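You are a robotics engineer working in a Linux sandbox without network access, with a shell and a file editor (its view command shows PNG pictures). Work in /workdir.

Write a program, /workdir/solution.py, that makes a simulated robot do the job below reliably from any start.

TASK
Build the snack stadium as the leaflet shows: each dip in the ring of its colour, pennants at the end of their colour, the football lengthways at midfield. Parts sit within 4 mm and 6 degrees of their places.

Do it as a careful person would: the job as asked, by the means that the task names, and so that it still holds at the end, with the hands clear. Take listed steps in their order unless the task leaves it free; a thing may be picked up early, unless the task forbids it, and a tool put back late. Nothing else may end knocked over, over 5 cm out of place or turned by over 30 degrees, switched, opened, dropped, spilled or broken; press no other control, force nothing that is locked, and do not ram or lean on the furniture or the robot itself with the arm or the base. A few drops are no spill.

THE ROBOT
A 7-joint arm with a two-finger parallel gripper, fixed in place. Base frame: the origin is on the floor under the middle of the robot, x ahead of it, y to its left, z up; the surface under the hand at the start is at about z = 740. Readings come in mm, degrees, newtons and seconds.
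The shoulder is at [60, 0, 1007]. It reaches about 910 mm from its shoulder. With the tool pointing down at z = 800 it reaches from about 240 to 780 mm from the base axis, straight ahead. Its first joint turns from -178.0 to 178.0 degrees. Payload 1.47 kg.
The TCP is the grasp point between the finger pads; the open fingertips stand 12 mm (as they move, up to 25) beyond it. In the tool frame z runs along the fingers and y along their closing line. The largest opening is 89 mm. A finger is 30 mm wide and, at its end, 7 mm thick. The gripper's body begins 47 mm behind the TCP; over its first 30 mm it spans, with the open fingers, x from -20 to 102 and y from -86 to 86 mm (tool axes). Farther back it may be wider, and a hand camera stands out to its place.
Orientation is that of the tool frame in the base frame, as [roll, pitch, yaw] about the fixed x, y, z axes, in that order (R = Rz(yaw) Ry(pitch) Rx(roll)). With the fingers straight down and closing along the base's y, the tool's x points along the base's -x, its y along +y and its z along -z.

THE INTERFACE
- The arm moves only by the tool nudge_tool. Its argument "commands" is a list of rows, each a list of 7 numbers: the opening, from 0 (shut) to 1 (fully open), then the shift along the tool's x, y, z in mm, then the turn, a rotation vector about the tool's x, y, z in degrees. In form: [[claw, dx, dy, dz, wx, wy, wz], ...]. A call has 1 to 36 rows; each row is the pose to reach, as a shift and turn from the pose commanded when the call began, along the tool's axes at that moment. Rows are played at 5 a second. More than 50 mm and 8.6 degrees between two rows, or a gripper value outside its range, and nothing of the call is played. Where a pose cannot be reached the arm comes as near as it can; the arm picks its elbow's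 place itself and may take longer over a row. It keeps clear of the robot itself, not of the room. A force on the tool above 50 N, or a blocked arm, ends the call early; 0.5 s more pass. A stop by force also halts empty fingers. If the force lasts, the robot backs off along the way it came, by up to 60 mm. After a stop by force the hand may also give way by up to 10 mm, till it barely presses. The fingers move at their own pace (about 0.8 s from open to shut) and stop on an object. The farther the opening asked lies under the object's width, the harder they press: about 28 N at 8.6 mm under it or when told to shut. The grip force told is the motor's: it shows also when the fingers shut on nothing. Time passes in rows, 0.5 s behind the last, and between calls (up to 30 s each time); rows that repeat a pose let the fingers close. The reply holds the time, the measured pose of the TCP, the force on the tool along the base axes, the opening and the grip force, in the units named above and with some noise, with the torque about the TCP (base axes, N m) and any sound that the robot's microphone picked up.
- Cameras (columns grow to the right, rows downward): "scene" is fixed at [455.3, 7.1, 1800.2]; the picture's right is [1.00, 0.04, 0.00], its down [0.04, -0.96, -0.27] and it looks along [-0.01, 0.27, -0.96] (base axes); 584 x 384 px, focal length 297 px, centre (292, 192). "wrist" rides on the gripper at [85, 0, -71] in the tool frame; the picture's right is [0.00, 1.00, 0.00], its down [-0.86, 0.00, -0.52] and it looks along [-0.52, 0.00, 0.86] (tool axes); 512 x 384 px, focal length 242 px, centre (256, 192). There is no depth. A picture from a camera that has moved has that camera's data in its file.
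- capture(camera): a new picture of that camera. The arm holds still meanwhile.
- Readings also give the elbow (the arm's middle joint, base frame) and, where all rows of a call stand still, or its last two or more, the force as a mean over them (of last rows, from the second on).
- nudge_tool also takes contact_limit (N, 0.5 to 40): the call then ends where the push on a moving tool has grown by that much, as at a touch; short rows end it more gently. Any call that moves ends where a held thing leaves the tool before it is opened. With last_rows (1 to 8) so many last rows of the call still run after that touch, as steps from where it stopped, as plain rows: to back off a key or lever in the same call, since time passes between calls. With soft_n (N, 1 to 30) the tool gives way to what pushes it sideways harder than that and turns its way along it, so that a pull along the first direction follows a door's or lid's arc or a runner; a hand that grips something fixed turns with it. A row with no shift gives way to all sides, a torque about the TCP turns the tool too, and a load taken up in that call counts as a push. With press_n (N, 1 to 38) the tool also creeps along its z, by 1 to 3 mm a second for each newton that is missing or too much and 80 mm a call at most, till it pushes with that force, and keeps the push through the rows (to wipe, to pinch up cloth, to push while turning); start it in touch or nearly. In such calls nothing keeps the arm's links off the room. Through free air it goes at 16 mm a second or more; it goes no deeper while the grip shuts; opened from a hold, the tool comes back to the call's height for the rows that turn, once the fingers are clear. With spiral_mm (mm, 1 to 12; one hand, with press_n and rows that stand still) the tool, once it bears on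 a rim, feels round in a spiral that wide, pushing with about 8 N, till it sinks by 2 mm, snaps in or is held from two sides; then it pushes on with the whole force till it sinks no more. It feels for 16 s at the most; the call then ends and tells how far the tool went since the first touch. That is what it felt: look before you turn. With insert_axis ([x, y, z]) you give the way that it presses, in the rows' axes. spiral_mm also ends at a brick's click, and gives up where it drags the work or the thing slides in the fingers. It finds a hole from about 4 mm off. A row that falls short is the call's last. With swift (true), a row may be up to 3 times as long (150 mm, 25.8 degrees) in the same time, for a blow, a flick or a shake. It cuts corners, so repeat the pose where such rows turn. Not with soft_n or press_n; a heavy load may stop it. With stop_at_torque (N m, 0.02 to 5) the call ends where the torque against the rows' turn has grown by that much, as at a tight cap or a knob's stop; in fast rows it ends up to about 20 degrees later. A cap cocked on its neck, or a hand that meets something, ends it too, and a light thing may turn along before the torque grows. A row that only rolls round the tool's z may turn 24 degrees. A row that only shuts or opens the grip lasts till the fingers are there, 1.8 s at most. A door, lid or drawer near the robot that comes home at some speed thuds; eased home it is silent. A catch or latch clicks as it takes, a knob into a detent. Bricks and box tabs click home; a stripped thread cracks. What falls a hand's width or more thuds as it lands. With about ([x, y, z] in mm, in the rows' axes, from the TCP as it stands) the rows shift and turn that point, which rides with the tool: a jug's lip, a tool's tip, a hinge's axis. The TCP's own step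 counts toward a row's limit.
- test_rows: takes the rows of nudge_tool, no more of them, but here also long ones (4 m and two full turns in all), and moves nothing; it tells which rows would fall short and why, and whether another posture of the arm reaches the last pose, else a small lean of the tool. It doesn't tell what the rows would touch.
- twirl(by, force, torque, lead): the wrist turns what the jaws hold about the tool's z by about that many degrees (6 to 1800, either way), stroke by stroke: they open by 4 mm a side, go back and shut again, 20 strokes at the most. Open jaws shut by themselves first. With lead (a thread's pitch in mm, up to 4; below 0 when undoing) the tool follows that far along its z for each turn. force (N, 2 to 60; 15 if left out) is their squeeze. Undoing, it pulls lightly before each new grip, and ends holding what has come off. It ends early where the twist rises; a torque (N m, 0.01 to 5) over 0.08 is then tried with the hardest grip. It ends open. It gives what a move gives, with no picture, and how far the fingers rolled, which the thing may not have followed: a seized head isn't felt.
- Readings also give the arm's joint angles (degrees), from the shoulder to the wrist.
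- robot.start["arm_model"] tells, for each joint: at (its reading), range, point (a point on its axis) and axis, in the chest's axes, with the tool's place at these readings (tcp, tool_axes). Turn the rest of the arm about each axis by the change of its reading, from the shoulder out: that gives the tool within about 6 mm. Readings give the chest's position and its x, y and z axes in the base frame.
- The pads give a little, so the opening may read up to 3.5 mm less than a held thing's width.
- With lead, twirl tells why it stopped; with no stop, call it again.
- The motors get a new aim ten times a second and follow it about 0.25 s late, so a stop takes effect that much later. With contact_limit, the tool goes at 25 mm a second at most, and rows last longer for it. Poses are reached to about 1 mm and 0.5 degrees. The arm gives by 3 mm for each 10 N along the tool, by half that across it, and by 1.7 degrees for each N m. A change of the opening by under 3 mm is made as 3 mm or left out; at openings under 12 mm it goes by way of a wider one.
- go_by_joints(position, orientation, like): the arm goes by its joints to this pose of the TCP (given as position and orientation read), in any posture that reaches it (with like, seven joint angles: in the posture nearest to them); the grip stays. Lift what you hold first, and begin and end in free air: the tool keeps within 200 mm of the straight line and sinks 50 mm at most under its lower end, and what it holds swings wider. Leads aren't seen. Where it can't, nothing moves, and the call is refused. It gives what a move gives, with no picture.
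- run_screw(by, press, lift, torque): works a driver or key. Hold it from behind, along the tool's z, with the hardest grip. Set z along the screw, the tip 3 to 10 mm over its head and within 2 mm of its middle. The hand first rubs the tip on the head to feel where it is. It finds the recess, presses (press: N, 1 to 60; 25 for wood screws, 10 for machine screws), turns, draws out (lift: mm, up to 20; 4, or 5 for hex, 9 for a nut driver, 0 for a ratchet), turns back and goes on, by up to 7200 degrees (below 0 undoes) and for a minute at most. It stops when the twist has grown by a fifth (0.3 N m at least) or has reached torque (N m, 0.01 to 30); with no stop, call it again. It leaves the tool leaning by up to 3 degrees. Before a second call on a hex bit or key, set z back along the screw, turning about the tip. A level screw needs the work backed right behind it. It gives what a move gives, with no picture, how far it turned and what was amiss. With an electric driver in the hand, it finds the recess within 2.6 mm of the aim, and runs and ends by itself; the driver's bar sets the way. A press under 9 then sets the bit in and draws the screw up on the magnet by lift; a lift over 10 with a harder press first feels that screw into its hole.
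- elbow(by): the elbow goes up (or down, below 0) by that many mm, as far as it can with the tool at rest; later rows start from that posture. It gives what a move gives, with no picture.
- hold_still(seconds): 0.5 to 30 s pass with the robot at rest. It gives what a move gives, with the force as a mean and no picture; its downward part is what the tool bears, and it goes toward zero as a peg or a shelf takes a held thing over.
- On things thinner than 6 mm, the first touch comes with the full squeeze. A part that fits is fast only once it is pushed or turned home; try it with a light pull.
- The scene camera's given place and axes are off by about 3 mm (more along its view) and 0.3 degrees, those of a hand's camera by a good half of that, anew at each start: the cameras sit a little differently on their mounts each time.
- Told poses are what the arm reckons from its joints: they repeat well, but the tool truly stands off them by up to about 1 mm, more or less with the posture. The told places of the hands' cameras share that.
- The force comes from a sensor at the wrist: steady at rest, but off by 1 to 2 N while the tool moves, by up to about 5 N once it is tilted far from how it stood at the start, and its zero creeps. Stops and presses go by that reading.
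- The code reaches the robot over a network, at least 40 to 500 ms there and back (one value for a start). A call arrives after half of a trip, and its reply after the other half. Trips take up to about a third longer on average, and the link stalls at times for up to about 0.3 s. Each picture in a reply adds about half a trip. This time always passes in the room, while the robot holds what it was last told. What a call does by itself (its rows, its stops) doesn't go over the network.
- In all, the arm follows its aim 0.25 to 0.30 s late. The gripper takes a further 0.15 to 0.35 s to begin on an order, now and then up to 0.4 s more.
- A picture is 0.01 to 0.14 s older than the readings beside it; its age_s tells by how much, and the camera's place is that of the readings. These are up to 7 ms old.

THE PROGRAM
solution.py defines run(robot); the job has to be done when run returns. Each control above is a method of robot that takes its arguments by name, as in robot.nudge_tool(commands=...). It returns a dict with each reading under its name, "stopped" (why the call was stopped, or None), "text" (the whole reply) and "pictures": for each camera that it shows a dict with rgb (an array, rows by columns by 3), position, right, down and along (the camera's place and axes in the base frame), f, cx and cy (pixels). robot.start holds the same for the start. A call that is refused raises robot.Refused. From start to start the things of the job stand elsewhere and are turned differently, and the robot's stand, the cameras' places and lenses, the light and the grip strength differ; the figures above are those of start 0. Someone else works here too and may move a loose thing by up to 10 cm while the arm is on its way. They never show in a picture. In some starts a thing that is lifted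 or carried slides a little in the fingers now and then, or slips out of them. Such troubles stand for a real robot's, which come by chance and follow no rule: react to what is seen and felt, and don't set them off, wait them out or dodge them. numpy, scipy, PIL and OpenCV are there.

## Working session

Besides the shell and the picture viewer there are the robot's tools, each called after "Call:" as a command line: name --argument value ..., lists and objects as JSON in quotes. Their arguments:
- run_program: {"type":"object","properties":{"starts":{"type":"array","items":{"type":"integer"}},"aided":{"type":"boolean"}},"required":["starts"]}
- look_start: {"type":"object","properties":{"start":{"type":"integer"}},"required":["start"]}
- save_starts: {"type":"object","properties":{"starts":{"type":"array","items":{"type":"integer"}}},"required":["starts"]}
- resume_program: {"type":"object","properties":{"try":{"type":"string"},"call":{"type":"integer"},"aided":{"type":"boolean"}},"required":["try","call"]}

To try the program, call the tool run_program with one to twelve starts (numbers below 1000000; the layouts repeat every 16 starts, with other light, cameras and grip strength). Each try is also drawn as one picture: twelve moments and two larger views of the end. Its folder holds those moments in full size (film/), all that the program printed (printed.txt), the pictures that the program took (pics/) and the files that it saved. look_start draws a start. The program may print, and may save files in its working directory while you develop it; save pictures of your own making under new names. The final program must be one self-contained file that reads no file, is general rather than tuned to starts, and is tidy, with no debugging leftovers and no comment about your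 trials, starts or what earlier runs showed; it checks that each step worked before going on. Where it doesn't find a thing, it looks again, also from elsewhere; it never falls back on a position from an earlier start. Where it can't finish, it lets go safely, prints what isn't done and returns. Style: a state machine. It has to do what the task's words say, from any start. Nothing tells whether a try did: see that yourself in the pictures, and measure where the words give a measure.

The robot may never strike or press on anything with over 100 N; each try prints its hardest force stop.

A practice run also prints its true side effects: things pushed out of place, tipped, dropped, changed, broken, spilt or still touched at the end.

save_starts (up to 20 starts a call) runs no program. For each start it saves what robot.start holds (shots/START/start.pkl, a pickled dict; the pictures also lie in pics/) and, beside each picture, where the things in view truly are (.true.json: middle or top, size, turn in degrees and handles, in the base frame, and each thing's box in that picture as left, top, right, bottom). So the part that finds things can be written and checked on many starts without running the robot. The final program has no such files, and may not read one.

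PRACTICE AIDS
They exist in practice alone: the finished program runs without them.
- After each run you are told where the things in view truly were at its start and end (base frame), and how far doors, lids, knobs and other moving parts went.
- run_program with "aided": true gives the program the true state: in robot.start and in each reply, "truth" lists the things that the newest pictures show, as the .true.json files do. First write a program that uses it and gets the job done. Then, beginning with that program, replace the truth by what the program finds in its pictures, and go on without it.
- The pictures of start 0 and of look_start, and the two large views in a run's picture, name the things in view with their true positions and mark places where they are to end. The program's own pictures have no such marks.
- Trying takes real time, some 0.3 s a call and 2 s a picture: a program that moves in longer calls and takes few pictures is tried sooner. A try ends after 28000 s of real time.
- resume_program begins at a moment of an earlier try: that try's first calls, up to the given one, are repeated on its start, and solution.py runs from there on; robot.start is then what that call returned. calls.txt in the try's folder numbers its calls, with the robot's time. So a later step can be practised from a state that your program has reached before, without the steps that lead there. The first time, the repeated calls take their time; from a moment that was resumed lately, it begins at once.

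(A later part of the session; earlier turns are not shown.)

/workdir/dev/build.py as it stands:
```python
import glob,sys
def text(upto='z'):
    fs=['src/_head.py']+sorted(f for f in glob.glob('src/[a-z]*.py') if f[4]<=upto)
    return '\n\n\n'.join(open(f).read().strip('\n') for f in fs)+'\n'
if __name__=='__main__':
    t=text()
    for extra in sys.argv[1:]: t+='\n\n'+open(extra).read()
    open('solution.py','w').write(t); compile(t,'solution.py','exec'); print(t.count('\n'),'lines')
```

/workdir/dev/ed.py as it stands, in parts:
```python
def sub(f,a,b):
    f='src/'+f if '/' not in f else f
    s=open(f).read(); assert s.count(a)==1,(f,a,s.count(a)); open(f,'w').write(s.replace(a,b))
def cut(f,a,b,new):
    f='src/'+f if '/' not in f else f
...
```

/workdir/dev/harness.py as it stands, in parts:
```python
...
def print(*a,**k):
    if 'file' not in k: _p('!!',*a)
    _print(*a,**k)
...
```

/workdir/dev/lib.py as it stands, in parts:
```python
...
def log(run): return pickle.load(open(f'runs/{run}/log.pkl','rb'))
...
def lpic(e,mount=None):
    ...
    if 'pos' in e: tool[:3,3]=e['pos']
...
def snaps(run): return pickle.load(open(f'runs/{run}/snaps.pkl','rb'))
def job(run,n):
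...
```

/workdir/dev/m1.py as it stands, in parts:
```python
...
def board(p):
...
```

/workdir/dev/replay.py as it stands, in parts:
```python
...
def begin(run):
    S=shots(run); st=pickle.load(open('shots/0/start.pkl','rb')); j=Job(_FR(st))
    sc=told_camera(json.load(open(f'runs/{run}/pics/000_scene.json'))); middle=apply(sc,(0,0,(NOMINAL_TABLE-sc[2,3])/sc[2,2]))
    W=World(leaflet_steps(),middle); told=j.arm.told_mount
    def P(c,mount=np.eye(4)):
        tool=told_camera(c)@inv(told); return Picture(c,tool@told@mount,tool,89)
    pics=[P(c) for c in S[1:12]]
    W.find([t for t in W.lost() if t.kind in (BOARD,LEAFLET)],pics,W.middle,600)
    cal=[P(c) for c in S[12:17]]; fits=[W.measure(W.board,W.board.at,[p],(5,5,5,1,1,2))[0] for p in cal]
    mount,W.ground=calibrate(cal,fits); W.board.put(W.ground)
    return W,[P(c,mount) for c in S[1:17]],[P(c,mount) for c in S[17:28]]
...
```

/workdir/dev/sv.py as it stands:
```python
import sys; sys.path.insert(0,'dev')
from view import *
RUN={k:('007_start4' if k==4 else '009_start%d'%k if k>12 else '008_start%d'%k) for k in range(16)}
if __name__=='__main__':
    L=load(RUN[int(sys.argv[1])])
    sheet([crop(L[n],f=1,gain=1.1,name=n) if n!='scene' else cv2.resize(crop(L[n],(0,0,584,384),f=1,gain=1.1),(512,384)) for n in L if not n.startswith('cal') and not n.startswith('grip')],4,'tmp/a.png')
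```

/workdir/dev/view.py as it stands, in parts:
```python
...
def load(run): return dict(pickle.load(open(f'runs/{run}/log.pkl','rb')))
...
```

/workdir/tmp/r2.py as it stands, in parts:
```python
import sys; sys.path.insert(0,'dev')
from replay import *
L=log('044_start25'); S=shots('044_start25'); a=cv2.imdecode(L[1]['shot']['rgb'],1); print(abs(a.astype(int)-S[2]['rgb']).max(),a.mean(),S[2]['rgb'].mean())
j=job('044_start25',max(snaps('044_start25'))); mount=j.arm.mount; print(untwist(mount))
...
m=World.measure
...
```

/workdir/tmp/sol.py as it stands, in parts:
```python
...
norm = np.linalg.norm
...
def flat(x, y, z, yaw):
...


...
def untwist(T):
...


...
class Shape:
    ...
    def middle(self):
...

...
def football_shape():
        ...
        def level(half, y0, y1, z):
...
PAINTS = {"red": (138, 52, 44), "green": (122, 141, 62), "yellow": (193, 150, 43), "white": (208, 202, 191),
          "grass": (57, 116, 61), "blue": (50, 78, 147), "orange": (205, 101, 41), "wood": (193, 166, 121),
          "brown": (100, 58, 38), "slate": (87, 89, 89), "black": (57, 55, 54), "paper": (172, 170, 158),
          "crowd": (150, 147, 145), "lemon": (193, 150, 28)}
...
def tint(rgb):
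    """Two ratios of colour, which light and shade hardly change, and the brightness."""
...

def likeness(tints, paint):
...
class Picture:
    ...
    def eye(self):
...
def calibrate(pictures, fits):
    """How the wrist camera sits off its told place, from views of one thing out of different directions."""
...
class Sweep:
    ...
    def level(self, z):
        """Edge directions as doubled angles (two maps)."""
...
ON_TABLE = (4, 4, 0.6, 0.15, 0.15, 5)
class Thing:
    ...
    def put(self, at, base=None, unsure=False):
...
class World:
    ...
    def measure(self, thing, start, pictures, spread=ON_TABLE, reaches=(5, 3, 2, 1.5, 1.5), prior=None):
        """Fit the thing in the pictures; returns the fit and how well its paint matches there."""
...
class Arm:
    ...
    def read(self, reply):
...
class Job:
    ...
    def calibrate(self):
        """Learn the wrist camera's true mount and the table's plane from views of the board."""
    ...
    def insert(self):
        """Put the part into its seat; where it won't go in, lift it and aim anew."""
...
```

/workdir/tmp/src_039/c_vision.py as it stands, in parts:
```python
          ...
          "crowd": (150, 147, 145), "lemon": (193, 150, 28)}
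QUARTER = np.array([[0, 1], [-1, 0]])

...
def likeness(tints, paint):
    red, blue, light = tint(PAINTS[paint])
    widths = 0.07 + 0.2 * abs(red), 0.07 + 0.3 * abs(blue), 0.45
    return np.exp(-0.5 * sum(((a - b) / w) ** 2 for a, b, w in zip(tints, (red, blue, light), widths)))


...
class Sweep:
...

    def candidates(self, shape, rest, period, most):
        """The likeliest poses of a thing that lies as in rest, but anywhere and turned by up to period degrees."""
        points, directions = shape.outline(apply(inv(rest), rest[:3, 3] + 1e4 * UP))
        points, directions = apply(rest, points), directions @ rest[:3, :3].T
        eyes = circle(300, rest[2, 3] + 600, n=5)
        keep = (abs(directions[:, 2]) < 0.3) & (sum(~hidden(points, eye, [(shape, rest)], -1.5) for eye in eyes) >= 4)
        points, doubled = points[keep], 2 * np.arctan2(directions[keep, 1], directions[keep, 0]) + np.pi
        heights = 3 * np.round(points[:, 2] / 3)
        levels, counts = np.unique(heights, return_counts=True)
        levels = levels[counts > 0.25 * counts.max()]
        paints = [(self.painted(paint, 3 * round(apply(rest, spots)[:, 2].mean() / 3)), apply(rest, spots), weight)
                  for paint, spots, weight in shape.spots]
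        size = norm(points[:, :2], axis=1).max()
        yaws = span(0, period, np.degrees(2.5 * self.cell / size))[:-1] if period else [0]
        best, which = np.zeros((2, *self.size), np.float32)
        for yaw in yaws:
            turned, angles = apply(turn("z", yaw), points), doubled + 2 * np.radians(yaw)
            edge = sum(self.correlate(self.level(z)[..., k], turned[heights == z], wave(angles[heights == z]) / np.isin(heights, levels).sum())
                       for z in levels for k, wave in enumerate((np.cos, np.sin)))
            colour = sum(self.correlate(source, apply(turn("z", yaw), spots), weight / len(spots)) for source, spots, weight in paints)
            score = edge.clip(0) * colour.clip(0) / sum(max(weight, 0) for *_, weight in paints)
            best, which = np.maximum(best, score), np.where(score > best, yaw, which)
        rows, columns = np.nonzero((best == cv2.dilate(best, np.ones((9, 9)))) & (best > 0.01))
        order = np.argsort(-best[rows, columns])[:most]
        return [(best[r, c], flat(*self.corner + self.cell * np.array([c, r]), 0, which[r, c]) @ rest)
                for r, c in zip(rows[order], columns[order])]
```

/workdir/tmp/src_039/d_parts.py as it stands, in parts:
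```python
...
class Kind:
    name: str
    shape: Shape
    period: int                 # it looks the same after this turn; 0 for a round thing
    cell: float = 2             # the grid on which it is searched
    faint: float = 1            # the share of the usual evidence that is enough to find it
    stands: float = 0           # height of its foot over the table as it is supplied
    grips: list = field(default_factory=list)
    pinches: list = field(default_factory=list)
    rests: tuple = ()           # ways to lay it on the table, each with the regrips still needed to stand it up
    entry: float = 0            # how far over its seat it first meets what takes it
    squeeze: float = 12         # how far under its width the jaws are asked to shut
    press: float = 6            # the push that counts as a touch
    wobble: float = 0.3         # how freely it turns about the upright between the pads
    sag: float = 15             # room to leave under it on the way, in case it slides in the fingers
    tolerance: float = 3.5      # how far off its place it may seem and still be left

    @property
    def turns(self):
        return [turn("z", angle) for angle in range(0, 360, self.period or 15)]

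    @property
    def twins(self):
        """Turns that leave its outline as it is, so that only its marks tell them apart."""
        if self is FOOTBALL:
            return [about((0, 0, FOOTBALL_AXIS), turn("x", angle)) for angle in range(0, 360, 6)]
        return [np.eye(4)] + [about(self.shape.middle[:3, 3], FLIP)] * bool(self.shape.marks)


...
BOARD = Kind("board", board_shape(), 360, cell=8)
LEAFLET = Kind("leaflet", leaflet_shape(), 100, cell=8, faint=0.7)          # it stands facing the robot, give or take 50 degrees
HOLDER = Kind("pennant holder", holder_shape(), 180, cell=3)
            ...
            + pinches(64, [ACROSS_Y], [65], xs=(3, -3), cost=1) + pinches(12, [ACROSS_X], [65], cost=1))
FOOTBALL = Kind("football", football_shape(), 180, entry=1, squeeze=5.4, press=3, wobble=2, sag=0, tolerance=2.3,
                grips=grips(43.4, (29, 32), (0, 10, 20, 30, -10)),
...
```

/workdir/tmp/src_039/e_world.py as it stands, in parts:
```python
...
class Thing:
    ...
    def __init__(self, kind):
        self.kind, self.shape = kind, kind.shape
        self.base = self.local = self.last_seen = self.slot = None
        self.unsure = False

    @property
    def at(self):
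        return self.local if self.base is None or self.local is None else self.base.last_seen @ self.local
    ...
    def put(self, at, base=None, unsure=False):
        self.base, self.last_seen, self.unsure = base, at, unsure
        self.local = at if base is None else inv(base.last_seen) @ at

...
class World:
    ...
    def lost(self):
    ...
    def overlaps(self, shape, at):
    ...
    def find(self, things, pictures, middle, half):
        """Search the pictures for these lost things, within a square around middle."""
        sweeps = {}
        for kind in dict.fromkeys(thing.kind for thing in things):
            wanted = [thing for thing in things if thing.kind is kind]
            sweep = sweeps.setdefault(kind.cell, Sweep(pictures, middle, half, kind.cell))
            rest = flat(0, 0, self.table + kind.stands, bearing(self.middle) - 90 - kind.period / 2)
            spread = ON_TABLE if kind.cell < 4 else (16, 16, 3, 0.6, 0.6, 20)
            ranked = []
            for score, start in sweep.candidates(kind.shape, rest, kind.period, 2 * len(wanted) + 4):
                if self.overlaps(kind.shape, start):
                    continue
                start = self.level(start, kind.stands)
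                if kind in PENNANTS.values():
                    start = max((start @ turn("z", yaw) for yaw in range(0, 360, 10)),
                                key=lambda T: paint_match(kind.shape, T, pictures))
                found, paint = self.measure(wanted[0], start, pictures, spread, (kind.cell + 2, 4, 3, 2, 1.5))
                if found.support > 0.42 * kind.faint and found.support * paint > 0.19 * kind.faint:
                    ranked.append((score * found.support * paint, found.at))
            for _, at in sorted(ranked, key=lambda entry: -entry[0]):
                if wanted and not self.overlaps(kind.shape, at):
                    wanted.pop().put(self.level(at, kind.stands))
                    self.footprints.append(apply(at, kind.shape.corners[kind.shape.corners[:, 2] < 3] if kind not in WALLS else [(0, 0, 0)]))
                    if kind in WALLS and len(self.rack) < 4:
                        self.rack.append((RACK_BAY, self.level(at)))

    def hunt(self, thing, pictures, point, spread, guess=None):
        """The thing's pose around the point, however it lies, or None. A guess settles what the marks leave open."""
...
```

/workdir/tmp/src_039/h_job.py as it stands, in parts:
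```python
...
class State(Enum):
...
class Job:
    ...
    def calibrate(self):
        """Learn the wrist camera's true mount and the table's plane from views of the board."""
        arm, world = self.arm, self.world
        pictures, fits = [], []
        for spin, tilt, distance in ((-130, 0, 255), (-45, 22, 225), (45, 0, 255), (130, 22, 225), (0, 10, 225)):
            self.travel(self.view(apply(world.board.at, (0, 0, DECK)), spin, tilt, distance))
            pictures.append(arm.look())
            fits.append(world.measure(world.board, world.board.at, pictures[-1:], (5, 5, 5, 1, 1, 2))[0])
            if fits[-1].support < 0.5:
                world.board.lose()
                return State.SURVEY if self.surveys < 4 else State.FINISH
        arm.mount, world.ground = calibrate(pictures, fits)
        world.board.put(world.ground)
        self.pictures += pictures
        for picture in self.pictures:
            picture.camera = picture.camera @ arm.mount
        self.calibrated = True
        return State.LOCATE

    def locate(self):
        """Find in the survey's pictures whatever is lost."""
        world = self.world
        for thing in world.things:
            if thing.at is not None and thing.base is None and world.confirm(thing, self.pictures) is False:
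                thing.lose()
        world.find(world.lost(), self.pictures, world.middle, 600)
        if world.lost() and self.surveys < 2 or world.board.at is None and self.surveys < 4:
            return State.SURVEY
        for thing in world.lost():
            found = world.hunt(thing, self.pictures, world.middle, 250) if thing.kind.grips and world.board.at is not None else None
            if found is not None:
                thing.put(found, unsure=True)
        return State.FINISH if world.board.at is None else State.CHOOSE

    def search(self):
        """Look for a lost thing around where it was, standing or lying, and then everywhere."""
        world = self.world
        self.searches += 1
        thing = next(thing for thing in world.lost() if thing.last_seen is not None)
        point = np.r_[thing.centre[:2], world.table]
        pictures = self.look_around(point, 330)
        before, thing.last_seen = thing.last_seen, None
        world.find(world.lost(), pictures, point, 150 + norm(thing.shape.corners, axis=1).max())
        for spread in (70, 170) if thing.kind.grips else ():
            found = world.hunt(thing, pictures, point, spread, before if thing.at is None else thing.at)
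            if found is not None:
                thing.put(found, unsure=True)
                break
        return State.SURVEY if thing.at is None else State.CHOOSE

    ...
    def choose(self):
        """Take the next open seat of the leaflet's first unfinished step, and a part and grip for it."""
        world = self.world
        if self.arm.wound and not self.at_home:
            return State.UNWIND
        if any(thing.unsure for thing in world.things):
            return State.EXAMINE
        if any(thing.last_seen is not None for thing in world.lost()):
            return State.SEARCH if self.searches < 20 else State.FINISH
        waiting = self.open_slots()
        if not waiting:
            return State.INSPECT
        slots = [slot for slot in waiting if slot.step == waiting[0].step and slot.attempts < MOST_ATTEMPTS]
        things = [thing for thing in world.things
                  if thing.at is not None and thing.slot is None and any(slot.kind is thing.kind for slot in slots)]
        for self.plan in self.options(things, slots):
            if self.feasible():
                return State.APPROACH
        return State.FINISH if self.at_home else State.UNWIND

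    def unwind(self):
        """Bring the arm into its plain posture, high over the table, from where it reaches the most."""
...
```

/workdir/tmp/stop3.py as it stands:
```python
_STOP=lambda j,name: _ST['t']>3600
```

```bash
cd /workdir && cat > tmp/b3.py <<'E'
import sys; sys.path.insert(0,'dev')
from lib import *
D=pickle.load(open('tmp/b1.pkl','rb'))
def old(t,paint): return likeness(t,paint)
def mk(gains,w0,w1):
    def f(t,paint):
        best=0
        for g,k in gains:
            red,blue,light=tint(np.array(PAINTS[paint])*g); widths=0.07+0.2*abs(red),0.07+0.3*abs(blue),w0+w1*np.hypot(red,blue)
            best=np.maximum(best,k*np.exp(-.5*sum(((a-b)/w)**2 for a,b,w in zip(t,(red,blue,light),widths))))
        return best
    return f
V={'old':old,'wide':mk([(1,1)],.45,.6),'g85':mk([(.87,1)],.5,.6),'g2':mk([(1,1),(.6,.9)],.45,0),'g3':mk([(1,1),(.6,.9)],.4,.4)}
def pm(cols,f):
    tot=w=0
    for paint,weight,c in cols:
        if len(c): tot+=weight*f(tint(c),paint).mean(); w+=max(weight,0)
    return tot/max(w,.1)
R={}
for r,(rec,things) in D.items():
    if r=='043_start25': things=things+[('blue pennant',flat(468,-322,0,-18)),('blue pennant',flat(493,-242,0,-18))]
    for name,at,s,p,cols in rec:
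        d=[norm(T[:2,3]-at[:2,3]) for n,T in things if n==name and T is not None]
        kind='T' if min(d)<2 else 'F' if min(d)>25 else None
        if kind and (kind=='T' or s>.42) and name!='board': R.setdefault(name,{'T':[],'F':[]})[kind].append([s]+[s*pm(cols,f) for f in V.values()])
print('support',list(V))
for n,d in R.items():
    T,F=np.array(d['T']),np.array(d['F'] or [[0]*6]); T=T[T[:,0]>.42]
    print('%-15s'%n,len(T),'min',T.min(0),'10%',np.percentile(T,10,axis=0),'| false',len(F),F.max(0))
E
python tmp/b3.py; python - <<'E'
import sys,glob; sys.path.insert(0,'dev')
from lib import *
for r in sorted(glob.glob('runs/03[012]*')+glob.glob('runs/02[67]*')):
    try: S=snaps(r[5:])
    except Exception: continue
    print(S[max(S)]['ground'][:2,2].round(4)*57.3,end=' ')
E
```

```text
support ['old', 'wide', 'g85', 'g2', 'g3']
pennant holder  22 min [0.69 0.21 0.32 0.35 0.33 0.34] 10% [0.76 0.31 0.38 0.39 0.39 0.39] | false 3 [1.   0.26 0.28 0.29 0.27 0.28]
long wall       44 min [0.66 0.48 0.53 0.5  0.48 0.51] 10% [0.7  0.6  0.62 0.6  0.6  0.61] | false 96 [0.79 0.59 0.59 0.57 0.58 0.58]
short wall      44 min [0.6  0.42 0.44 0.45 0.41 0.43] 10% [0.72 0.55 0.56 0.54 0.54 0.54] | false 4 [0.59 0.27 0.27 0.26 0.27 0.27]
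goal post       44 min [0.64 0.32 0.39 0.4  0.32 0.38] 10% [0.72 0.39 0.45 0.47 0.42 0.46] | false 4 [0.46 0.03 0.05 0.05 0.05 0.06]
scoreboard      22 min [0.62 0.27 0.29 0.29 0.3  0.3 ] 10% [0.71 0.47 0.48 0.54 0.54 0.54] | false 15 [0.63 0.41 0.42 0.39 0.41 0.4 ]
blue pennant    44 min [0.6  0.17 0.26 0.3  0.29 0.31] 10% [0.67 0.26 0.35 0.37 0.35 0.37] | false 43 [0.69 0.23 0.24 0.24 0.24 0.24]
orange pennant  44 min [0.61 0.21 0.34 0.37 0.32 0.35] 10% [0.68 0.28 0.41 0.43 0.38 0.42] | false 3 [0.5  0.3  0.36 0.38 0.36 0.37]
tower           88 min [0.62 0.33 0.33 0.34 0.33 0.33] 10% [0.74 0.48 0.48 0.45 0.48 0.48] | false 1 [0.72 0.37 0.37 0.33 0.37 0.35]
football        22 min [0.93 0.42 0.62 0.68 0.64 0.66] 10% [0.95 0.64 0.68 0.7  0.68 0.71] | false 34 [0.67 0.37 0.39 0.38 0.39 0.39]
red dip         22 min [0.48 0.32 0.4  0.4  0.35 0.39] 10% [0.54 0.39 0.44 0.42 0.4  0.43] | false 1 [0.45 0.35 0.37 0.37 0.35 0.36]
green dip       22 min [0.57 0.41 0.46 0.48 0.42 0.45] 10% [0.62 0.48 0.5  0.5  0.48 0.5 ] | false 1 [0.73 0.01 0.02 0.02 0.01 0.02]
yellow dip      22 min [0.54 0.34 0.43 0.44 0.39 0.42] 10% [0.58 0.48 0.49 0.48 0.48 0.49] | false 7 [0.45 0.4  0.41 0.4  0.4  0.41]
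white dip       22 min [0.57 0.39 0.39 0.37 0.39 0.39] 10% [0.62 0.42 0.43 0.46 0.5  0.49] | false 8 [0.49 0.48 0.48 0.47 0.48 0.48]
[-0.04 -0.12] [-0.03 -0.17] [ 0.01 -0.05] [0.02 0.02] [0.02 0.02] [-0.14 -0.03] [-0.22 -0.15] [-0.05 -0.07] [-0.14 -0.13] [ 0.05 -0.05] [0.03 0.01] [-0.09 -0.11] [-0.03 -0.25] [-0.03 -0.04] [-0.09 -0.13] [-0.05  0.09] [-0.11 -0.02] [-0.08 -0.09] [-0.03 -0.24] [-0.13 -0.02] [-0.05 -0.11] [-0.03 -0.02] [-0.08 -0.13] 
```

```bash
cd /workdir && cat > tmp/r4.py <<'E'
import sys; sys.path.insert(0,'dev')
from replay import *
for run in sys.argv[1:]:
    L=log(run); S=snaps(run); n=min(k for k in S if S[k]['state']=='choose'); j=job(run,n); W=j.world
    if run=='044_start25':
        W2=job(run,max(S)).world
        for i in (2,12,13): W.things[i].put(W2.things[i].at)
    def go(name,pics,spread,ground):
        W.ground=ground; out=[]
        for t in W.things[2:]:
            if t.at is not None and t.at[2,2]>.99: f,_=W.measure(t,W.level(t.at,t.kind.stands),pics,spread); out.append((f.support,f.at[2,3]-740-t.kind.stands))
        out=np.array(out); print(run,name,'mean %.3f min %.2f'%(out[:,0].mean(),out[:,0].min()),'z',out[:,1].mean().round(2),out[:,1].std().round(2))
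    g=W.ground; pics=[lpic(e,j.arm.mount) for e in L[:16]]
    go('as is',pics,ON_TABLE,g); go('z1.5',pics,(4,4,1.5,.15,.15,5),g)
    E=[{k:v for k,v in e.items() if k!='pos'} for e in L[:16]]
    cal=[lpic(e,np.eye(4)) for e in E[11:]]; fits=[W.measure(W.board,g,[p],(5,5,5,1,1,2))[0] for p in cal]; m,g2=calibrate(cal,fits)
    print('   ',untwist(m),untwist(g2),'|',untwist(j.arm.mount),untwist(g)); go('told',[lpic(e,m) for e in E],ON_TABLE,g2)
E
python tmp/r4.py 044_start25 030_start13 032_start24 032_start17
```

```text
044_start25 as is mean 0.615 min 0.46 z -0.33 0.82
044_start25 z1.5 mean 0.616 min 0.46 z -0.39 0.93
    [ 2.    0.63 -4.   -0.12  0.07  0.04] [405.47  19.9  739.52  -0.03  -0.14 -89.57] | [ 2.01  0.18 -4.24 -0.09  0.09 -0.13] [404.86  20.24 739.48  -0.03  -0.21 -89.42]
044_start25 told mean 0.681 min 0.48 z -0.34 0.7
030_start13 as is mean 0.716 min 0.51 z 0.47 0.43
030_start13 z1.5 mean 0.717 min 0.52 z 0.43 0.67
    [-0.4   0.4   3.43 -0.19 -0.22 -0.01] [348.15 329.2  740.14   0.09  -0.02 -45.44] | [-0.07  0.89  3.25 -0.19 -0.21 -0.01] [348.77 329.52 740.34   0.09  -0.01 -45.44]
030_start13 told mean 0.720 min 0.52 z 0.34 0.44
032_start24 as is mean 0.833 min 0.70 z 0.23 0.43
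032_start24 z1.5 mean 0.833 min 0.71 z 0.38 0.54
    [-0.37 -0.58 -2.3   0.08 -0.12  0.06] [334.11 339.45 739.92   0.15  -0.03 -41.52] | [-0.03  0.07 -1.92  0.08 -0.12  0.06] [334.59 339.65 739.74   0.15  -0.03 -41.52]
032_start24 told mean 0.840 min 0.70 z 0.44 0.43
032_start17 as is mean 0.806 min 0.67 z -0.07 0.56
032_start17 z1.5 mean 0.806 min 0.67 z 0.03 0.55
    [-0.42  0.11 -1.81 -0.12 -0.04  0.04] [419.53 416.79 739.94   0.24   0.07 -42.97] | [-0.77 -0.72 -1.96 -0.12 -0.04  0.04] [419.09 416.36 739.76   0.24   0.07 -42.97]
032_start17 told mean 0.805 min 0.67 z 0.15 0.61
```

```bash
cd /workdir && PYTHONPATH=dev python - <<'E'
from ed import *
import re, numpy as np
s=open('src/c_vision.py').read()
head,rest=s.split('QUARTER =',1)
head=re.sub(r'\((\d+), (\d+), (\d+)\)',lambda m:'(%d, %d, %d)'%tuple(round(.87*int(x)) for x in m.groups()),head)
open('src/c_vision.py','w').write(head+'QUARTER ='+rest)
sub('src/c_vision.py','0.07 + 0.3 * abs(blue), 0.45','0.07 + 0.3 * abs(blue), 0.5 + 0.6 * np.hypot(red, blue)')
sub('src/c_vision.py','def candidates(self, shape, rest, period, most):','def candidates(self, shape, rest, period, most=60):')
sub('src/e_world.py','''        self.unsure = False

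    @property
    def at(self):''','''        self.unsure, self.misses = False, 0

    @property
    def at(self):''')
sub('src/e_world.py','self.base, self.last_seen, self.unsure = base, at, unsure','self.base, self.last_seen, self.unsure, self.misses = base, at, unsure, 0')
sub('src/e_world.py','''"""Search the pictures for these lost things, within a square around middle."""''','''"""Search the pictures for these lost things, within a square around middle. What was missed before needs less evidence."""''')
sub('src/e_world.py','''            ranked = []
            for score, start in sweep.candidates(kind.shape, rest, kind.period, 2 * len(wanted) + 4):
                if self.overlaps(kind.shape, start):
                    continue
''','''            vacant = (pair for pair in sweep.candidates(kind.shape, rest, kind.period) if not self.overlaps(kind.shape, pair[1]))
            ranked, needed = [], kind.evidence * 0.88 ** min(wanted[0].misses, 2)
            for score, start in islice(vacant, 2 * len(wanted) + 4):
''')
sub('src/e_world.py','found.support > 0.42 * kind.faint and found.support * paint > 0.19 * kind.faint','found.support > 0.42 * needed and found.support * paint > 0.2 * needed')
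sub('src/d_parts.py','    faint: float = 1            # the share of the usual evidence that is enough to find it','    evidence: float = 1         # how much of the usual evidence it takes to find it')
sub('src/d_parts.py','cell=8, faint=0.7)          #','cell=8, evidence=0.7)       #')
sub('src/d_parts.py','FOOTBALL = Kind("football", football_shape(), 180, entry=1,','FOOTBALL = Kind("football", football_shape(), 180, evidence=1.6, entry=1,')
cut('src/h_job.py','''        if world.lost() and self.surveys < 2 or''','''    def search(self):''','''        for thing in world.lost():
            thing.misses += 1
            if thing.kind.grips and world.board.at is not None and (self.lain or thing.misses > 2):
                found = world.hunt(thing, self.pictures, world.middle, 250)
                if found is not None:
                    thing.put(found, unsure=True)
        if any(thing.misses < 3 for thing in world.lost()):
            return State.SURVEY
        return State.FINISH if world.board.at is None else State.CHOOSE

''')
sub('src/h_job.py','''                return State.APPROACH
        return State.FINISH if self.at_home else State.UNWIND''','''                return State.APPROACH
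        if any(thing.kind is slot.kind and thing.misses < 5 for thing in world.lost() for slot in slots):
            return State.SURVEY
        return State.FINISH if self.at_home else State.UNWIND''')
sub('src/h_job.py','''            fits.append(world.measure(world.board, world.board.at, pictures[-1:], (5, 5, 5, 1, 1, 2))[0])
''','''            rough, _ = world.measure(world.board, world.board.at, pictures[-1:], (5, 5, 5, 1, 1, 2))
            fits.append(world.measure(world.board, rough.at, pictures[-1:], (5, 5, 5, 1, 1, 2))[0])
''')
E
cat dev/ed.py; head -7 src/c_vision.py; sed -n '/def locate/,/def search/p' src/h_job.py; sed -i 's/fits=\[W.measure(W.board,W.board.at,\[p\],(5,5,5,1,1,2))\[0\] for p in cal\]/fits=[W.measure(W.board,W.measure(W.board,W.board.at,[p],(5,5,5,1,1,2))[0].at,[p],(5,5,5,1,1,2))[0] for p in cal]/' dev/replay.py; python tmp/r2.py 2>&1 | grep -v WARN
```

```text
def sub(f,a,b):
    f='src/'+f if '/' not in f else f
    s=open(f).read(); assert s.count(a)==1,(f,a,s.count(a)); open(f,'w').write(s.replace(a,b))
def cut(f,a,b,new):
    f='src/'+f if '/' not in f else f
    s=open(f).read(); assert s.count(a)==1,(f,a,s.count(a)); i=s.index(a); k=s.index(b,i+1) if b else len(s); open(f,'w').write(s[:i]+new+s[k:])
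# ---------------------------------------------------------------- vision

PAINTS = {"red": (120, 45, 38), "green": (106, 123, 54), "yellow": (168, 130, 37), "white": (181, 176, 166),
          "grass": (50, 101, 53), "blue": (44, 68, 128), "orange": (178, 88, 36), "wood": (168, 144, 105),
          "brown": (87, 50, 33), "slate": (76, 77, 77), "black": (50, 48, 47), "paper": (150, 148, 137),
          "crowd": (130, 128, 126), "lemon": (168, 130, 24)}
QUARTER = np.array([[0, 1], [-1, 0]])
    def locate(self):
        """Find in the survey's pictures whatever is lost."""
        world = self.world
        for thing in world.things:
            if thing.at is not None and thing.base is None and world.confirm(thing, self.pictures) is False:
                thing.lose()
        world.find(world.lost(), self.pictures, world.middle, 600)
        for thing in world.lost():
            thing.misses += 1
            if thing.kind.grips and world.board.at is not None and (self.lain or thing.misses > 2):
                found = world.hunt(thing, self.pictures, world.middle, 250)
                if found is not None:
                    thing.put(found, unsure=True)
        if any(thing.misses < 3 for thing in world.lost()):
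            return State.SURVEY
        return State.FINISH if world.board.at is None else State.CHOOSE

    def search(self):
0 83.91817728678386 83.91817728678386
[ 2.01  0.18 -4.24 -0.09  0.09 -0.13]
    pennant holder [ 472. -302.] -107 -> [ 474. -302.] -107 s0.57 p0.54 n1064
    pennant holder [376. 424.] -12 -> [377. 424.] -9 s0.48 p0.16 n539
    long wall [394. 334.] -10 -> [393. 334.] -10 s0.67 p0.91 n1476
    long wall [400. 373.] -10 -> [400. 374.] -10 s0.77 p0.80 n1337
    long wall [376. 460.] -10 -> [374. 459.] -10 s0.54 p0.74 n1024
    long wall [403. 415.] -10 -> [402. 414.] -10 s0.42 p0.49 n1174
    long wall [370. 421.] -10 -> [367. 420.] -10 s0.54 p0.50 n1031
    short wall [412. 454.] -11 -> [414. 453.] -10 s0.64 p0.95 n820
    short wall [409. 412.] -11 -> [407. 413.] -10 s0.67 p0.64 n737
    short wall [277. 463.] -178 -> [271. 457.] -180 s0.46 p-0.12 n392
    goal post [591. -41.] -67 -> [592. -41.] -68 s0.56 p0.65 n2725
    goal post [ 619. -267.] -101 -> [ 620. -267.] -100 s0.56 p0.73 n2358
    scoreboard [ 597. -137.] -94 -> [ 598. -137.] -92 s0.53 p0.83 n1730
    blue pennant [ 493. -241.] -17 -> [ 493. -242.] -18 s0.53 p0.52 n1076
    blue pennant [ 467. -323.] -17 -> [ 468. -322.] -17 s0.58 p0.45 n848
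    orange pennant [ 481. -283.] -17 -> [ 481. -282.] -18 s0.58 p0.61 n1006
    orange pennant [ 453. -363.] -17 -> [ 455. -362.] -18 s0.62 p0.63 n841
    tower [409. 261.] -85 -> [409. 259.] -86 s0.67 p0.87 n1487
    tower [319. 259.] -74 -> [320. 258.] -75 s0.58 p0.80 n1554
    tower [573. 237.] -119 -> [572. 236.] -124 s0.65 p0.78 n2451
    tower [665. 293.] -74 -> [664. 294.] -77 s0.62 p0.71 n2202
    football [ 341. -357.] -15 -> [ 341. -358.] -17 s0.88 p0.68 n235
    red dip [ 377. -197.] -97 -> [ 377. -197.] -97 s0.46 p0.88 n1408
    green dip [ 303. -193.] -97 -> [ 304. -194.] -98 s0.59 p0.83 n1088
    green dip [ 277. -283.] -97 -> [ 277. -284.] -98 s0.59 p0.01 n855
    yellow dip [ 383. -267.] -97 -> [ 384. -268.] -98 s0.52 p0.83 n938
    white dip [ 277. -283.] -97 -> [ 277. -284.] -98 s0.60 p0.86 n843
[]
```

```bash
cd /workdir && cp tmp/b1.pkl tmp/b1_old.pkl && (python tmp/b1.py > tmp/b1.out 2>&1 &); sleep 8; python dev/build.py dev/harness.py tmp/stop3.py
```

```text
2216 lines
```

Call:
run_program --starts '[25,29,30,31,32,33]' --aided true

```text
start 25: the program ran to its end; ended at 1589 s after 733 calls; force stops 0; side effects: none; picture: runs/045_start25/film.png
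truly, at the start (base frame, mm): stadium field middle [405.0, 20.0, 761.0], turned -90.0 degrees; corner tower middle [320.0, 259.0, 778.0], turned -164.0 degrees; corner tower middle [410.0, 261.0, 778.0], turned 5.0 degrees; corner tower middle [665.0, 293.0, 778.0], turned -77.0 degrees; corner tower middle [573.0, 236.0, 778.0], turned -124.0 degrees; long stadium wall middle [395.0, 335.0, 777.0], turned -10.0 degrees; long stadium wall middle [402.0, 374.0, 777.0], turned -10.0 degrees; short stadium wall middle [408.0, 414.0, 777.0], turned -10.0 degrees; short stadium wall middle [415.0, 453.0, 777.0], turned -10.0 degrees; salsa dip middle [376.0, -197.0, 758.0], turned -96.0 degrees; guacamole dip middle [303.0, -193.0, 758.0], turned -87.0 degrees; queso dip middle [383.0, -267.0, 758.0], turned -1.0 degrees; sour cream dip middle [277.0, -282.0, 758.0], turned -95.0 degrees; goal post middle [591.0, -41.0, 792.0], turned 113.0 degrees; goal post middle [619.0, -267.0, 792.0], turned 80.0 degrees; scoreboard middle [598.0, -137.0, 767.0], turned -91.0 degrees
truly, at the end (base frame, mm): stadium field middle [405.0, 20.0, 761.0], turned -90.0 degrees; corner tower middle [516.0, -129.0, 789.0], turned -180.0 degrees; corner tower middle [296.0, -130.0, 789.0], turned 0.0 degrees; corner tower middle [294.0, 170.0, 789.0], turned -92.0 degrees; corner tower middle [514.0, 171.0, 789.0], turned -180.0 degrees; long stadium wall middle [514.0, 22.0, 781.0], turned 90.0 degrees; long stadium wall middle [294.0, 20.0, 781.0], turned 90.0 degrees; short stadium wall middle [405.0, -129.0, 781.0], turned 0.0 degrees; short stadium wall middle [404.0, 170.0, 781.0], turned 0.0 degrees; salsa dip middle [480.0, 83.0, 770.0], turned -27.0 degrees; guacamole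 dip middle [480.0, -40.0, 770.0], turned -7.0 degrees; queso dip middle [330.0, 82.0, 770.0], turned 99.0 degrees; sour cream dip middle [332.0, -42.0, 770.0], turned -59.0 degrees; goal post middle [404.0, 134.0, 804.0], turned 90.0 degrees; goal post middle [405.0, -92.0, 804.0], turned 91.0 degrees; scoreboard middle [514.0, 22.0, 823.0], turned 91.0 degrees
Interrupted in SURVEY: the arm fell short
Traceback (most recent call last):
  File "solution.py", line 2210, in run
    else: Job(_R(robot)).work()
          ~~~~~~~~~~~~~~~~~~~^^
  File "solution.py", line 1543, in work
    state = getattr(self, state.name.lower())()
  File "solution.py", line 2175, in g
    _ST['state']=name; _ST['job']=self; t0=_tm.process_time(); _p(name.upper(),'call',self.arm.robot.n,*([np.round(self.arm.joints).astype(int)] if name in('choose','unwind','release') else [])); r=f(self); pl=self.plan
                                                                                                                                                                                                      ~^^^^^^
  File "solution.py", line 1819, in search
    world.find(world.lost(), pictures, point, 150 + norm(thing.shape.corners, axis=1).max())
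    ~~~~~~~~~~^^^^^^^^^^^^^^^^^^^^^^^^^^^^^^^^^^^^^^^^^^^^^^^^^^^^^^^^^^^^^^^^^^^^^^^^^^^^^^
  File "solution.py", line 1105, in find
    vacant = (pair for pair in sweep.candidates(kind.shape, rest, kind.period) if not self.overlaps(kind.shape, pair[1]))
                               ~~~~~~~~~~~~~~~~^^^^^^^^^^^^^^^^^^^^^^^^^^^^^^^
  File "solution.py", line 702, in candidates
    edge = sum(self.correlate(self.level(z)[..., k], turned[heights == z], wave(angles[heights == z]) / np.isin(heights, levels).sum())
  File "solution.py", line 702, in <genexpr>
    edge = sum(self.correlate(self.level(z)[..., k], turned[heights == z], wave(angles[heights == z]) / np.isin(heights, levels).sum())
                              ~~~~~~~~~~^^^
  File "solution.py", line 669, in level
    self.levels[z] = edges / (sum(cover) + 0.2)[..., None]
                             ~~~~~~~~~~~~~~~~~~^^^^^^^^^^^
TypeError: 'float' object is not subscriptable

start 29: the program ran to its end; ended at 1438 s after 697 calls; force stops 0; side effects: none; picture: runs/045_start29/film.png
truly, at the start (base frame, mm): stadium field middle [349.0, 329.0, 761.0], turned -45.0 degrees; corner tower middle [80.0, 386.0, 778.0], turned -46.0 degrees; corner tower middle [156.0, 450.0, 778.0], turned -45.0 degrees; corner tower middle [463.0, 477.0, 778.0], turned -152.0 degrees; corner tower middle [241.0, 523.0, 778.0], turned 101.0 degrees; long stadium wall middle [156.0, 547.0, 777.0], turned 42.0 degrees; long stadium wall middle [130.0, 576.0, 777.0], turned 42.0 degrees; short stadium wall middle [103.0, 606.0, 777.0], turned 42.0 degrees; short stadium wall middle [76.0, 636.0, 777.0], turned 42.0 degrees; salsa dip middle [503.0, 157.0, 758.0], turned -37.0 degrees; guacamole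 dip middle [430.0, 104.0, 758.0], turned -36.0 degrees; queso dip middle [539.0, 62.0, 758.0], turned -29.0 degrees; sour cream dip middle [481.0, -45.0, 758.0], turned -116.0 degrees; goal post middle [614.0, 336.0, 792.0], turned 66.0 degrees; goal post middle [674.0, 265.0, 792.0], turned -157.0 degrees; scoreboard middle [586.0, 107.0, 767.0], turned -46.0 degrees
truly, at the end (base frame, mm): stadium field middle [349.0, 329.0, 761.0], turned -45.0 degrees; corner tower middle [166.0, 359.0, 789.0], turned -47.0 degrees; corner tower middle [376.0, 145.0, 789.0], turned -45.0 degrees; corner tower middle [532.0, 300.0, 789.0], turned -136.0 degrees; corner tower middle [322.0, 513.0, 789.0], turned 45.0 degrees; long stadium wall middle [270.0, 252.0, 781.0], turned -45.0 degrees; long stadium wall middle [428.0, 405.0, 781.0], turned 135.0 degrees; short stadium wall middle [454.0, 222.0, 781.0], turned 45.0 degrees; short stadium wall middle [244.0, 435.0, 781.0], turned 45.0 degrees; salsa dip middle [359.0, 426.0, 770.0], turned 24.0 degrees; guacamole dip middle [445.0, 338.0, 770.0], turned 37.0 degrees; queso dip middle [253.0, 321.0, 770.0], turned -4.0 degrees; sour cream dip middle [340.0, 233.0, 770.0], turned -60.0 degrees; goal post middle [428.0, 248.0, 804.0], turned 134.0 degrees; goal post middle [270.0, 410.0, 804.0], turned 134.0 degrees; scoreboard middle [426.0, 406.0, 823.0], turned -45.0 degrees
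Interrupted in CARRY: stopped in row 12: the held thing left the tool; the commanded pose is now the measured one
Interrupted in APPROACH: the arm fell short
The snack stadium is built.

start 30: the program ran to its end; ended at 1205 s after 589 calls; force stops 0; side effects: none; picture: runs/045_start30/film.png
truly, at the start (base frame, mm): stadium field middle [312.0, 387.0, 761.0], turned -44.0 degrees; corner tower middle [69.0, 448.0, 778.0], turned -39.0 degrees; corner tower middle [263.0, 652.0, 778.0], turned -3.0 degrees; corner tower middle [143.0, 522.0, 778.0], turned 124.0 degrees; corner tower middle [387.0, 572.0, 778.0], turned -18.0 degrees; long stadium wall middle [99.0, 569.0, 777.0], turned 40.0 degrees; long stadium wall middle [74.0, 600.0, 777.0], turned 40.0 degrees; short stadium wall middle [48.0, 631.0, 777.0], turned 40.0 degrees; short stadium wall middle [23.0, 662.0, 777.0], turned 40.0 degrees; salsa dip middle [429.0, 188.0, 758.0], turned -102.0 degrees; guacamole dip middle [380.0, 116.0, 758.0], turned 75.0 degrees; queso dip middle [502.0, 113.0, 758.0], turned -35.0 degrees; sour cream dip middle [441.0, 58.0, 758.0], turned -32.0 degrees; goal post middle [800.0, 261.0, 792.0], turned -178.0 degrees; goal post middle [554.0, 248.0, 792.0], turned -129.0 degrees; scoreboard middle [605.0, 161.0, 767.0], turned -45.0 degrees
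truly, at the end (base frame, mm): stadium field middle [312.0, 387.0, 761.0], turned -44.0 degrees; corner tower middle [343.0, 204.0, 789.0], turned -44.0 degrees; corner tower middle [127.0, 412.0, 789.0], turned -44.0 degrees; corner tower middle [280.0, 570.0, 789.0], turned 46.0 degrees; corner tower middle [496.0, 362.0, 789.0], turned -44.0 degrees; long stadium wall middle [235.0, 308.0, 781.0], turned 136.0 degrees; long stadium wall middle [388.0, 466.0, 781.0], turned 136.0 degrees; short stadium wall middle [203.0, 490.0, 781.0], turned 46.0 degrees; short stadium wall middle [420.0, 283.0, 781.0], turned 46.0 degrees; salsa dip middle [319.0, 484.0, 770.0], turned -31.0 degrees; guacamole dip middle [408.0, 398.0, 770.0], turned 100.0 degrees; queso dip middle [216.0, 377.0, 770.0], turned 7.0 degrees; sour cream dip middle [305.0, 291.0, 770.0], turned 11.0 degrees; goal post middle [230.0, 465.0, 804.0], turned -44.0 degrees; goal post middle [393.0, 309.0, 804.0], turned -44.0 degrees; scoreboard middle [388.0, 466.0, 823.0], turned 136.0 degrees
Not done: the green dip at (62, 74) on the board

start 31: the program ran to its end; ended at 1847 s after 721 calls; force stops 0; side effects: none; picture: runs/045_start31/film.png
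truly, at the start (base frame, mm): stadium field middle [425.0, 90.0, 761.0], turned -90.0 degrees; corner tower middle [626.0, 303.0, 778.0], turned -103.0 degrees; corner tower middle [447.0, 311.0, 778.0], turned -86.0 degrees; corner tower middle [616.0, 189.0, 778.0], turned 162.0 degrees; long stadium wall middle [484.0, 385.0, 777.0], turned 1.0 degrees; long stadium wall middle [483.0, 425.0, 777.0], turned 1.0 degrees; short stadium wall middle [483.0, 465.0, 777.0], turned 1.0 degrees; short stadium wall middle [482.0, 505.0, 777.0], turned 1.0 degrees; salsa dip middle [408.0, -150.0, 758.0], turned -163.0 degrees; guacamole dip middle [289.0, -141.0, 758.0], turned -73.0 degrees; queso dip middle [385.0, -235.0, 758.0], turned -76.0 degrees; sour cream dip middle [277.0, -262.0, 758.0], turned -92.0 degrees; goal post middle [253.0, 21.0, 792.0], turned 159.0 degrees; goal post middle [642.0, 27.0, 792.0], turned 118.0 degrees; scoreboard middle [496.0, -158.0, 767.0], turned -93.0 degrees; blue pennant middle [595.0, -160.0, 791.0], turned -5.0 degrees
truly, at the end (base frame, mm): stadium field middle [425.0, 90.0, 761.0], turned -90.0 degrees; corner tower middle [626.0, 303.0, 778.0], turned -103.0 degrees; corner tower middle [310.0, 331.0, 778.0], turned -12.0 degrees; corner tower middle [447.0, 311.0, 778.0], turned -86.0 degrees; corner tower middle [616.0, 189.0, 778.0], turned 162.0 degrees; long stadium wall middle [484.0, 385.0, 777.0], turned 1.0 degrees; long stadium wall middle [483.0, 425.0, 777.0], turned 1.0 degrees; short stadium wall middle [483.0, 465.0, 777.0], turned 1.0 degrees; short stadium wall middle [482.0, 505.0, 777.0], turned 1.0 degrees; salsa dip middle [408.0, -150.0, 758.0], turned -163.0 degrees; guacamole dip middle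 [289.0, -141.0, 758.0], turned -73.0 degrees; queso dip middle [385.0, -235.0, 758.0], turned -76.0 degrees; sour cream dip middle [277.0, -262.0, 758.0], turned -92.0 degrees; goal post middle [253.0, 21.0, 792.0], turned 159.0 degrees; goal post middle [642.0, 27.0, 792.0], turned 118.0 degrees; scoreboard middle [496.0, -158.0, 767.0], turned -93.0 degrees
Interrupted in UNWIND: it found no way there; nothing moved
Not done: the red dip at (-62, 74) on the board
Not done: the green dip at (62, 74) on the board
Not done: the yellow dip at (-62, -74) on the board
Not done: the white dip at (62, -74) on the board
Not done: the goal post at (-113, 0) on the board
Not done: the goal post at (113, 0) on the board
Not done: the football at (0, 0) on the board
Not done: the tower at (-150, 110) on the board
Not done: the tower at (150, 110) on the board
Not done: the tower at (150, -110) on the board
Not done: the tower at (-150, -110) on the board
Not done: the long wall at (0, 110) on the board
Not done: the long wall at (0, -110) on the board
Not done: the short wall at (150, 0) on the board
Not done: the short wall at (-150, 0) on the board
Not done: the scoreboard at (0, 110) on the board
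Not done: the blue pennant at (-150, 110) on the board
Not done: the orange pennant at (150, 110) on the board
Not done: the orange pennant at (150, -110) on the board
Not done: the blue pennant at (-150, -110) on the board

start 32: the program ran to its end; ended at 1631 s after 831 calls; force stops 0; side effects: none; picture: runs/045_start32/film.png
truly, at the start (base frame, mm): stadium field middle [363.0, 322.0, 761.0], turned -45.0 degrees; corner tower middle [128.0, 437.0, 778.0], turned -80.0 degrees; corner tower middle [226.0, 529.0, 778.0], turned -32.0 degrees; corner tower middle [502.0, 532.0, 778.0], turned 21.0 degrees; corner tower middle [356.0, 610.0, 778.0], turned -23.0 degrees; long stadium wall middle [174.0, 572.0, 777.0], turned 41.0 degrees; long stadium wall middle [148.0, 602.0, 777.0], turned 41.0 degrees; short stadium wall middle [121.0, 632.0, 777.0], turned 41.0 degrees; short stadium wall middle [95.0, 662.0, 777.0], turned 41.0 degrees; salsa dip middle [512.0, 170.0, 758.0], turned -45.0 degrees; guacamole dip middle [463.0, 105.0, 758.0], turned -74.0 degrees; queso dip middle [604.0, 77.0, 758.0], turned -42.0 degrees; sour cream dip middle [508.0, 19.0, 758.0], turned -41.0 degrees; goal post middle [765.0, 302.0, 792.0], turned -16.0 degrees; goal post middle [617.0, 332.0, 792.0], turned -180.0 degrees; scoreboard middle [617.0, 151.0, 767.0], turned 131.0 degrees
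truly, at the end (base frame, mm): stadium field middle [363.0, 322.0, 761.0], turned -45.0 degrees; corner tower middle [392.0, 139.0, 789.0], turned -135.0 degrees; corner tower middle [333.0, 506.0, 789.0], turned -45.0 degrees; corner tower middle [547.0, 295.0, 789.0], turned 45.0 degrees; corner tower middle [179.0, 349.0, 789.0], turned -45.0 degrees; long stadium wall middle [285.0, 244.0, 781.0], turned 136.0 degrees; long stadium wall middle [440.0, 400.0, 781.0], turned 135.0 degrees; short stadium wall middle [470.0, 217.0, 781.0], turned 46.0 degrees; short stadium wall middle [255.0, 427.0, 781.0], turned 45.0 degrees; salsa dip middle [371.0, 419.0, 770.0], turned 46.0 degrees; guacamole dip middle [459.0, 332.0, 770.0], turned -73.0 degrees; queso dip middle [267.0, 314.0, 770.0], turned -26.0 degrees; sour cream dip middle [356.0, 226.0, 770.0], turned -10.0 degrees; goal post middle [283.0, 401.0, 804.0], turned -45.0 degrees; goal post middle [443.0, 243.0, 804.0], turned 136.0 degrees; scoreboard middle [440.0, 400.0, 823.0], turned -44.0 degrees
Interrupted in CARRY: stopped in row 1: the held thing left the tool; the commanded pose is now the measured one
Not done: the red dip at (-62, 74) on the board
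Not done: the green dip at (62, 74) on the board
Not done: the yellow dip at (-62, -74) on the board
Not done: the white dip at (62, -74) on the board
Not done: the tower at (-150, 110) on the board
Not done: the tower at (150, 110) on the board
Not done: the short wall at (-150, 0) on the board
Not done: the orange pennant at (150, 110) on the board

start 33: the program ran to its end; ended at 1195 s after 511 calls; force stops 0; side effects: none; picture: runs/045_start33/film.png
truly, at the start (base frame, mm): stadium field middle [419.0, 416.0, 761.0], turned -43.0 degrees; corner tower middle [162.0, 469.0, 778.0], turned 151.0 degrees; corner tower middle [233.0, 534.0, 778.0], turned -55.0 degrees; corner tower middle [382.0, 707.0, 778.0], turned 101.0 degrees; corner tower middle [296.0, 608.0, 778.0], turned -174.0 degrees; long stadium wall middle [203.0, 601.0, 777.0], turned 45.0 degrees; long stadium wall middle [175.0, 629.0, 777.0], turned 45.0 degrees; short stadium wall middle [147.0, 658.0, 777.0], turned 45.0 degrees; short stadium wall middle [119.0, 686.0, 777.0], turned 45.0 degrees; salsa dip middle [521.0, 202.0, 758.0], turned 132.0 degrees; guacamole dip middle [484.0, 136.0, 758.0], turned -151.0 degrees; queso dip middle [597.0, 155.0, 758.0], turned 128.0 degrees; sour cream dip middle [560.0, 87.0, 758.0], turned -62.0 degrees; goal post middle [636.0, 465.0, 792.0], turned -45.0 degrees; goal post middle [709.0, 372.0, 792.0], turned 91.0 degrees; scoreboard middle [653.0, 181.0, 767.0], turned -47.0 degrees
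truly, at the end (base frame, mm): stadium field middle [419.0, 416.0, 761.0], turned -43.0 degrees; corner tower middle [454.0, 233.0, 789.0], turned 137.0 degrees; corner tower middle [604.0, 394.0, 789.0], turned -43.0 degrees; corner tower middle [384.0, 598.0, 789.0], turned 46.0 degrees; corner tower middle [234.0, 438.0, 789.0], turned 137.0 degrees; long stadium wall middle [345.0, 334.0, 781.0], turned 137.0 degrees; long stadium wall middle [495.0, 495.0, 781.0], turned 137.0 degrees; short stadium wall middle [309.0, 518.0, 781.0], turned 47.0 degrees; short stadium wall middle [528.0, 314.0, 781.0], turned 47.0 degrees; salsa dip middle [425.0, 513.0, 770.0], turned -170.0 degrees; guacamole dip middle [516.0, 429.0, 770.0], turned -125.0 degrees; queso dip middle [324.0, 404.0, 770.0], turned 167.0 degrees; sour cream dip middle [414.0, 320.0, 770.0], turned -20.0 degrees; goal post middle [502.0, 338.0, 804.0], turned -43.0 degrees; goal post middle [337.0, 492.0, 804.0], turned 138.0 degrees; scoreboard middle [493.0, 497.0, 823.0], turned 137.0 degrees
The snack stadium is built.
```

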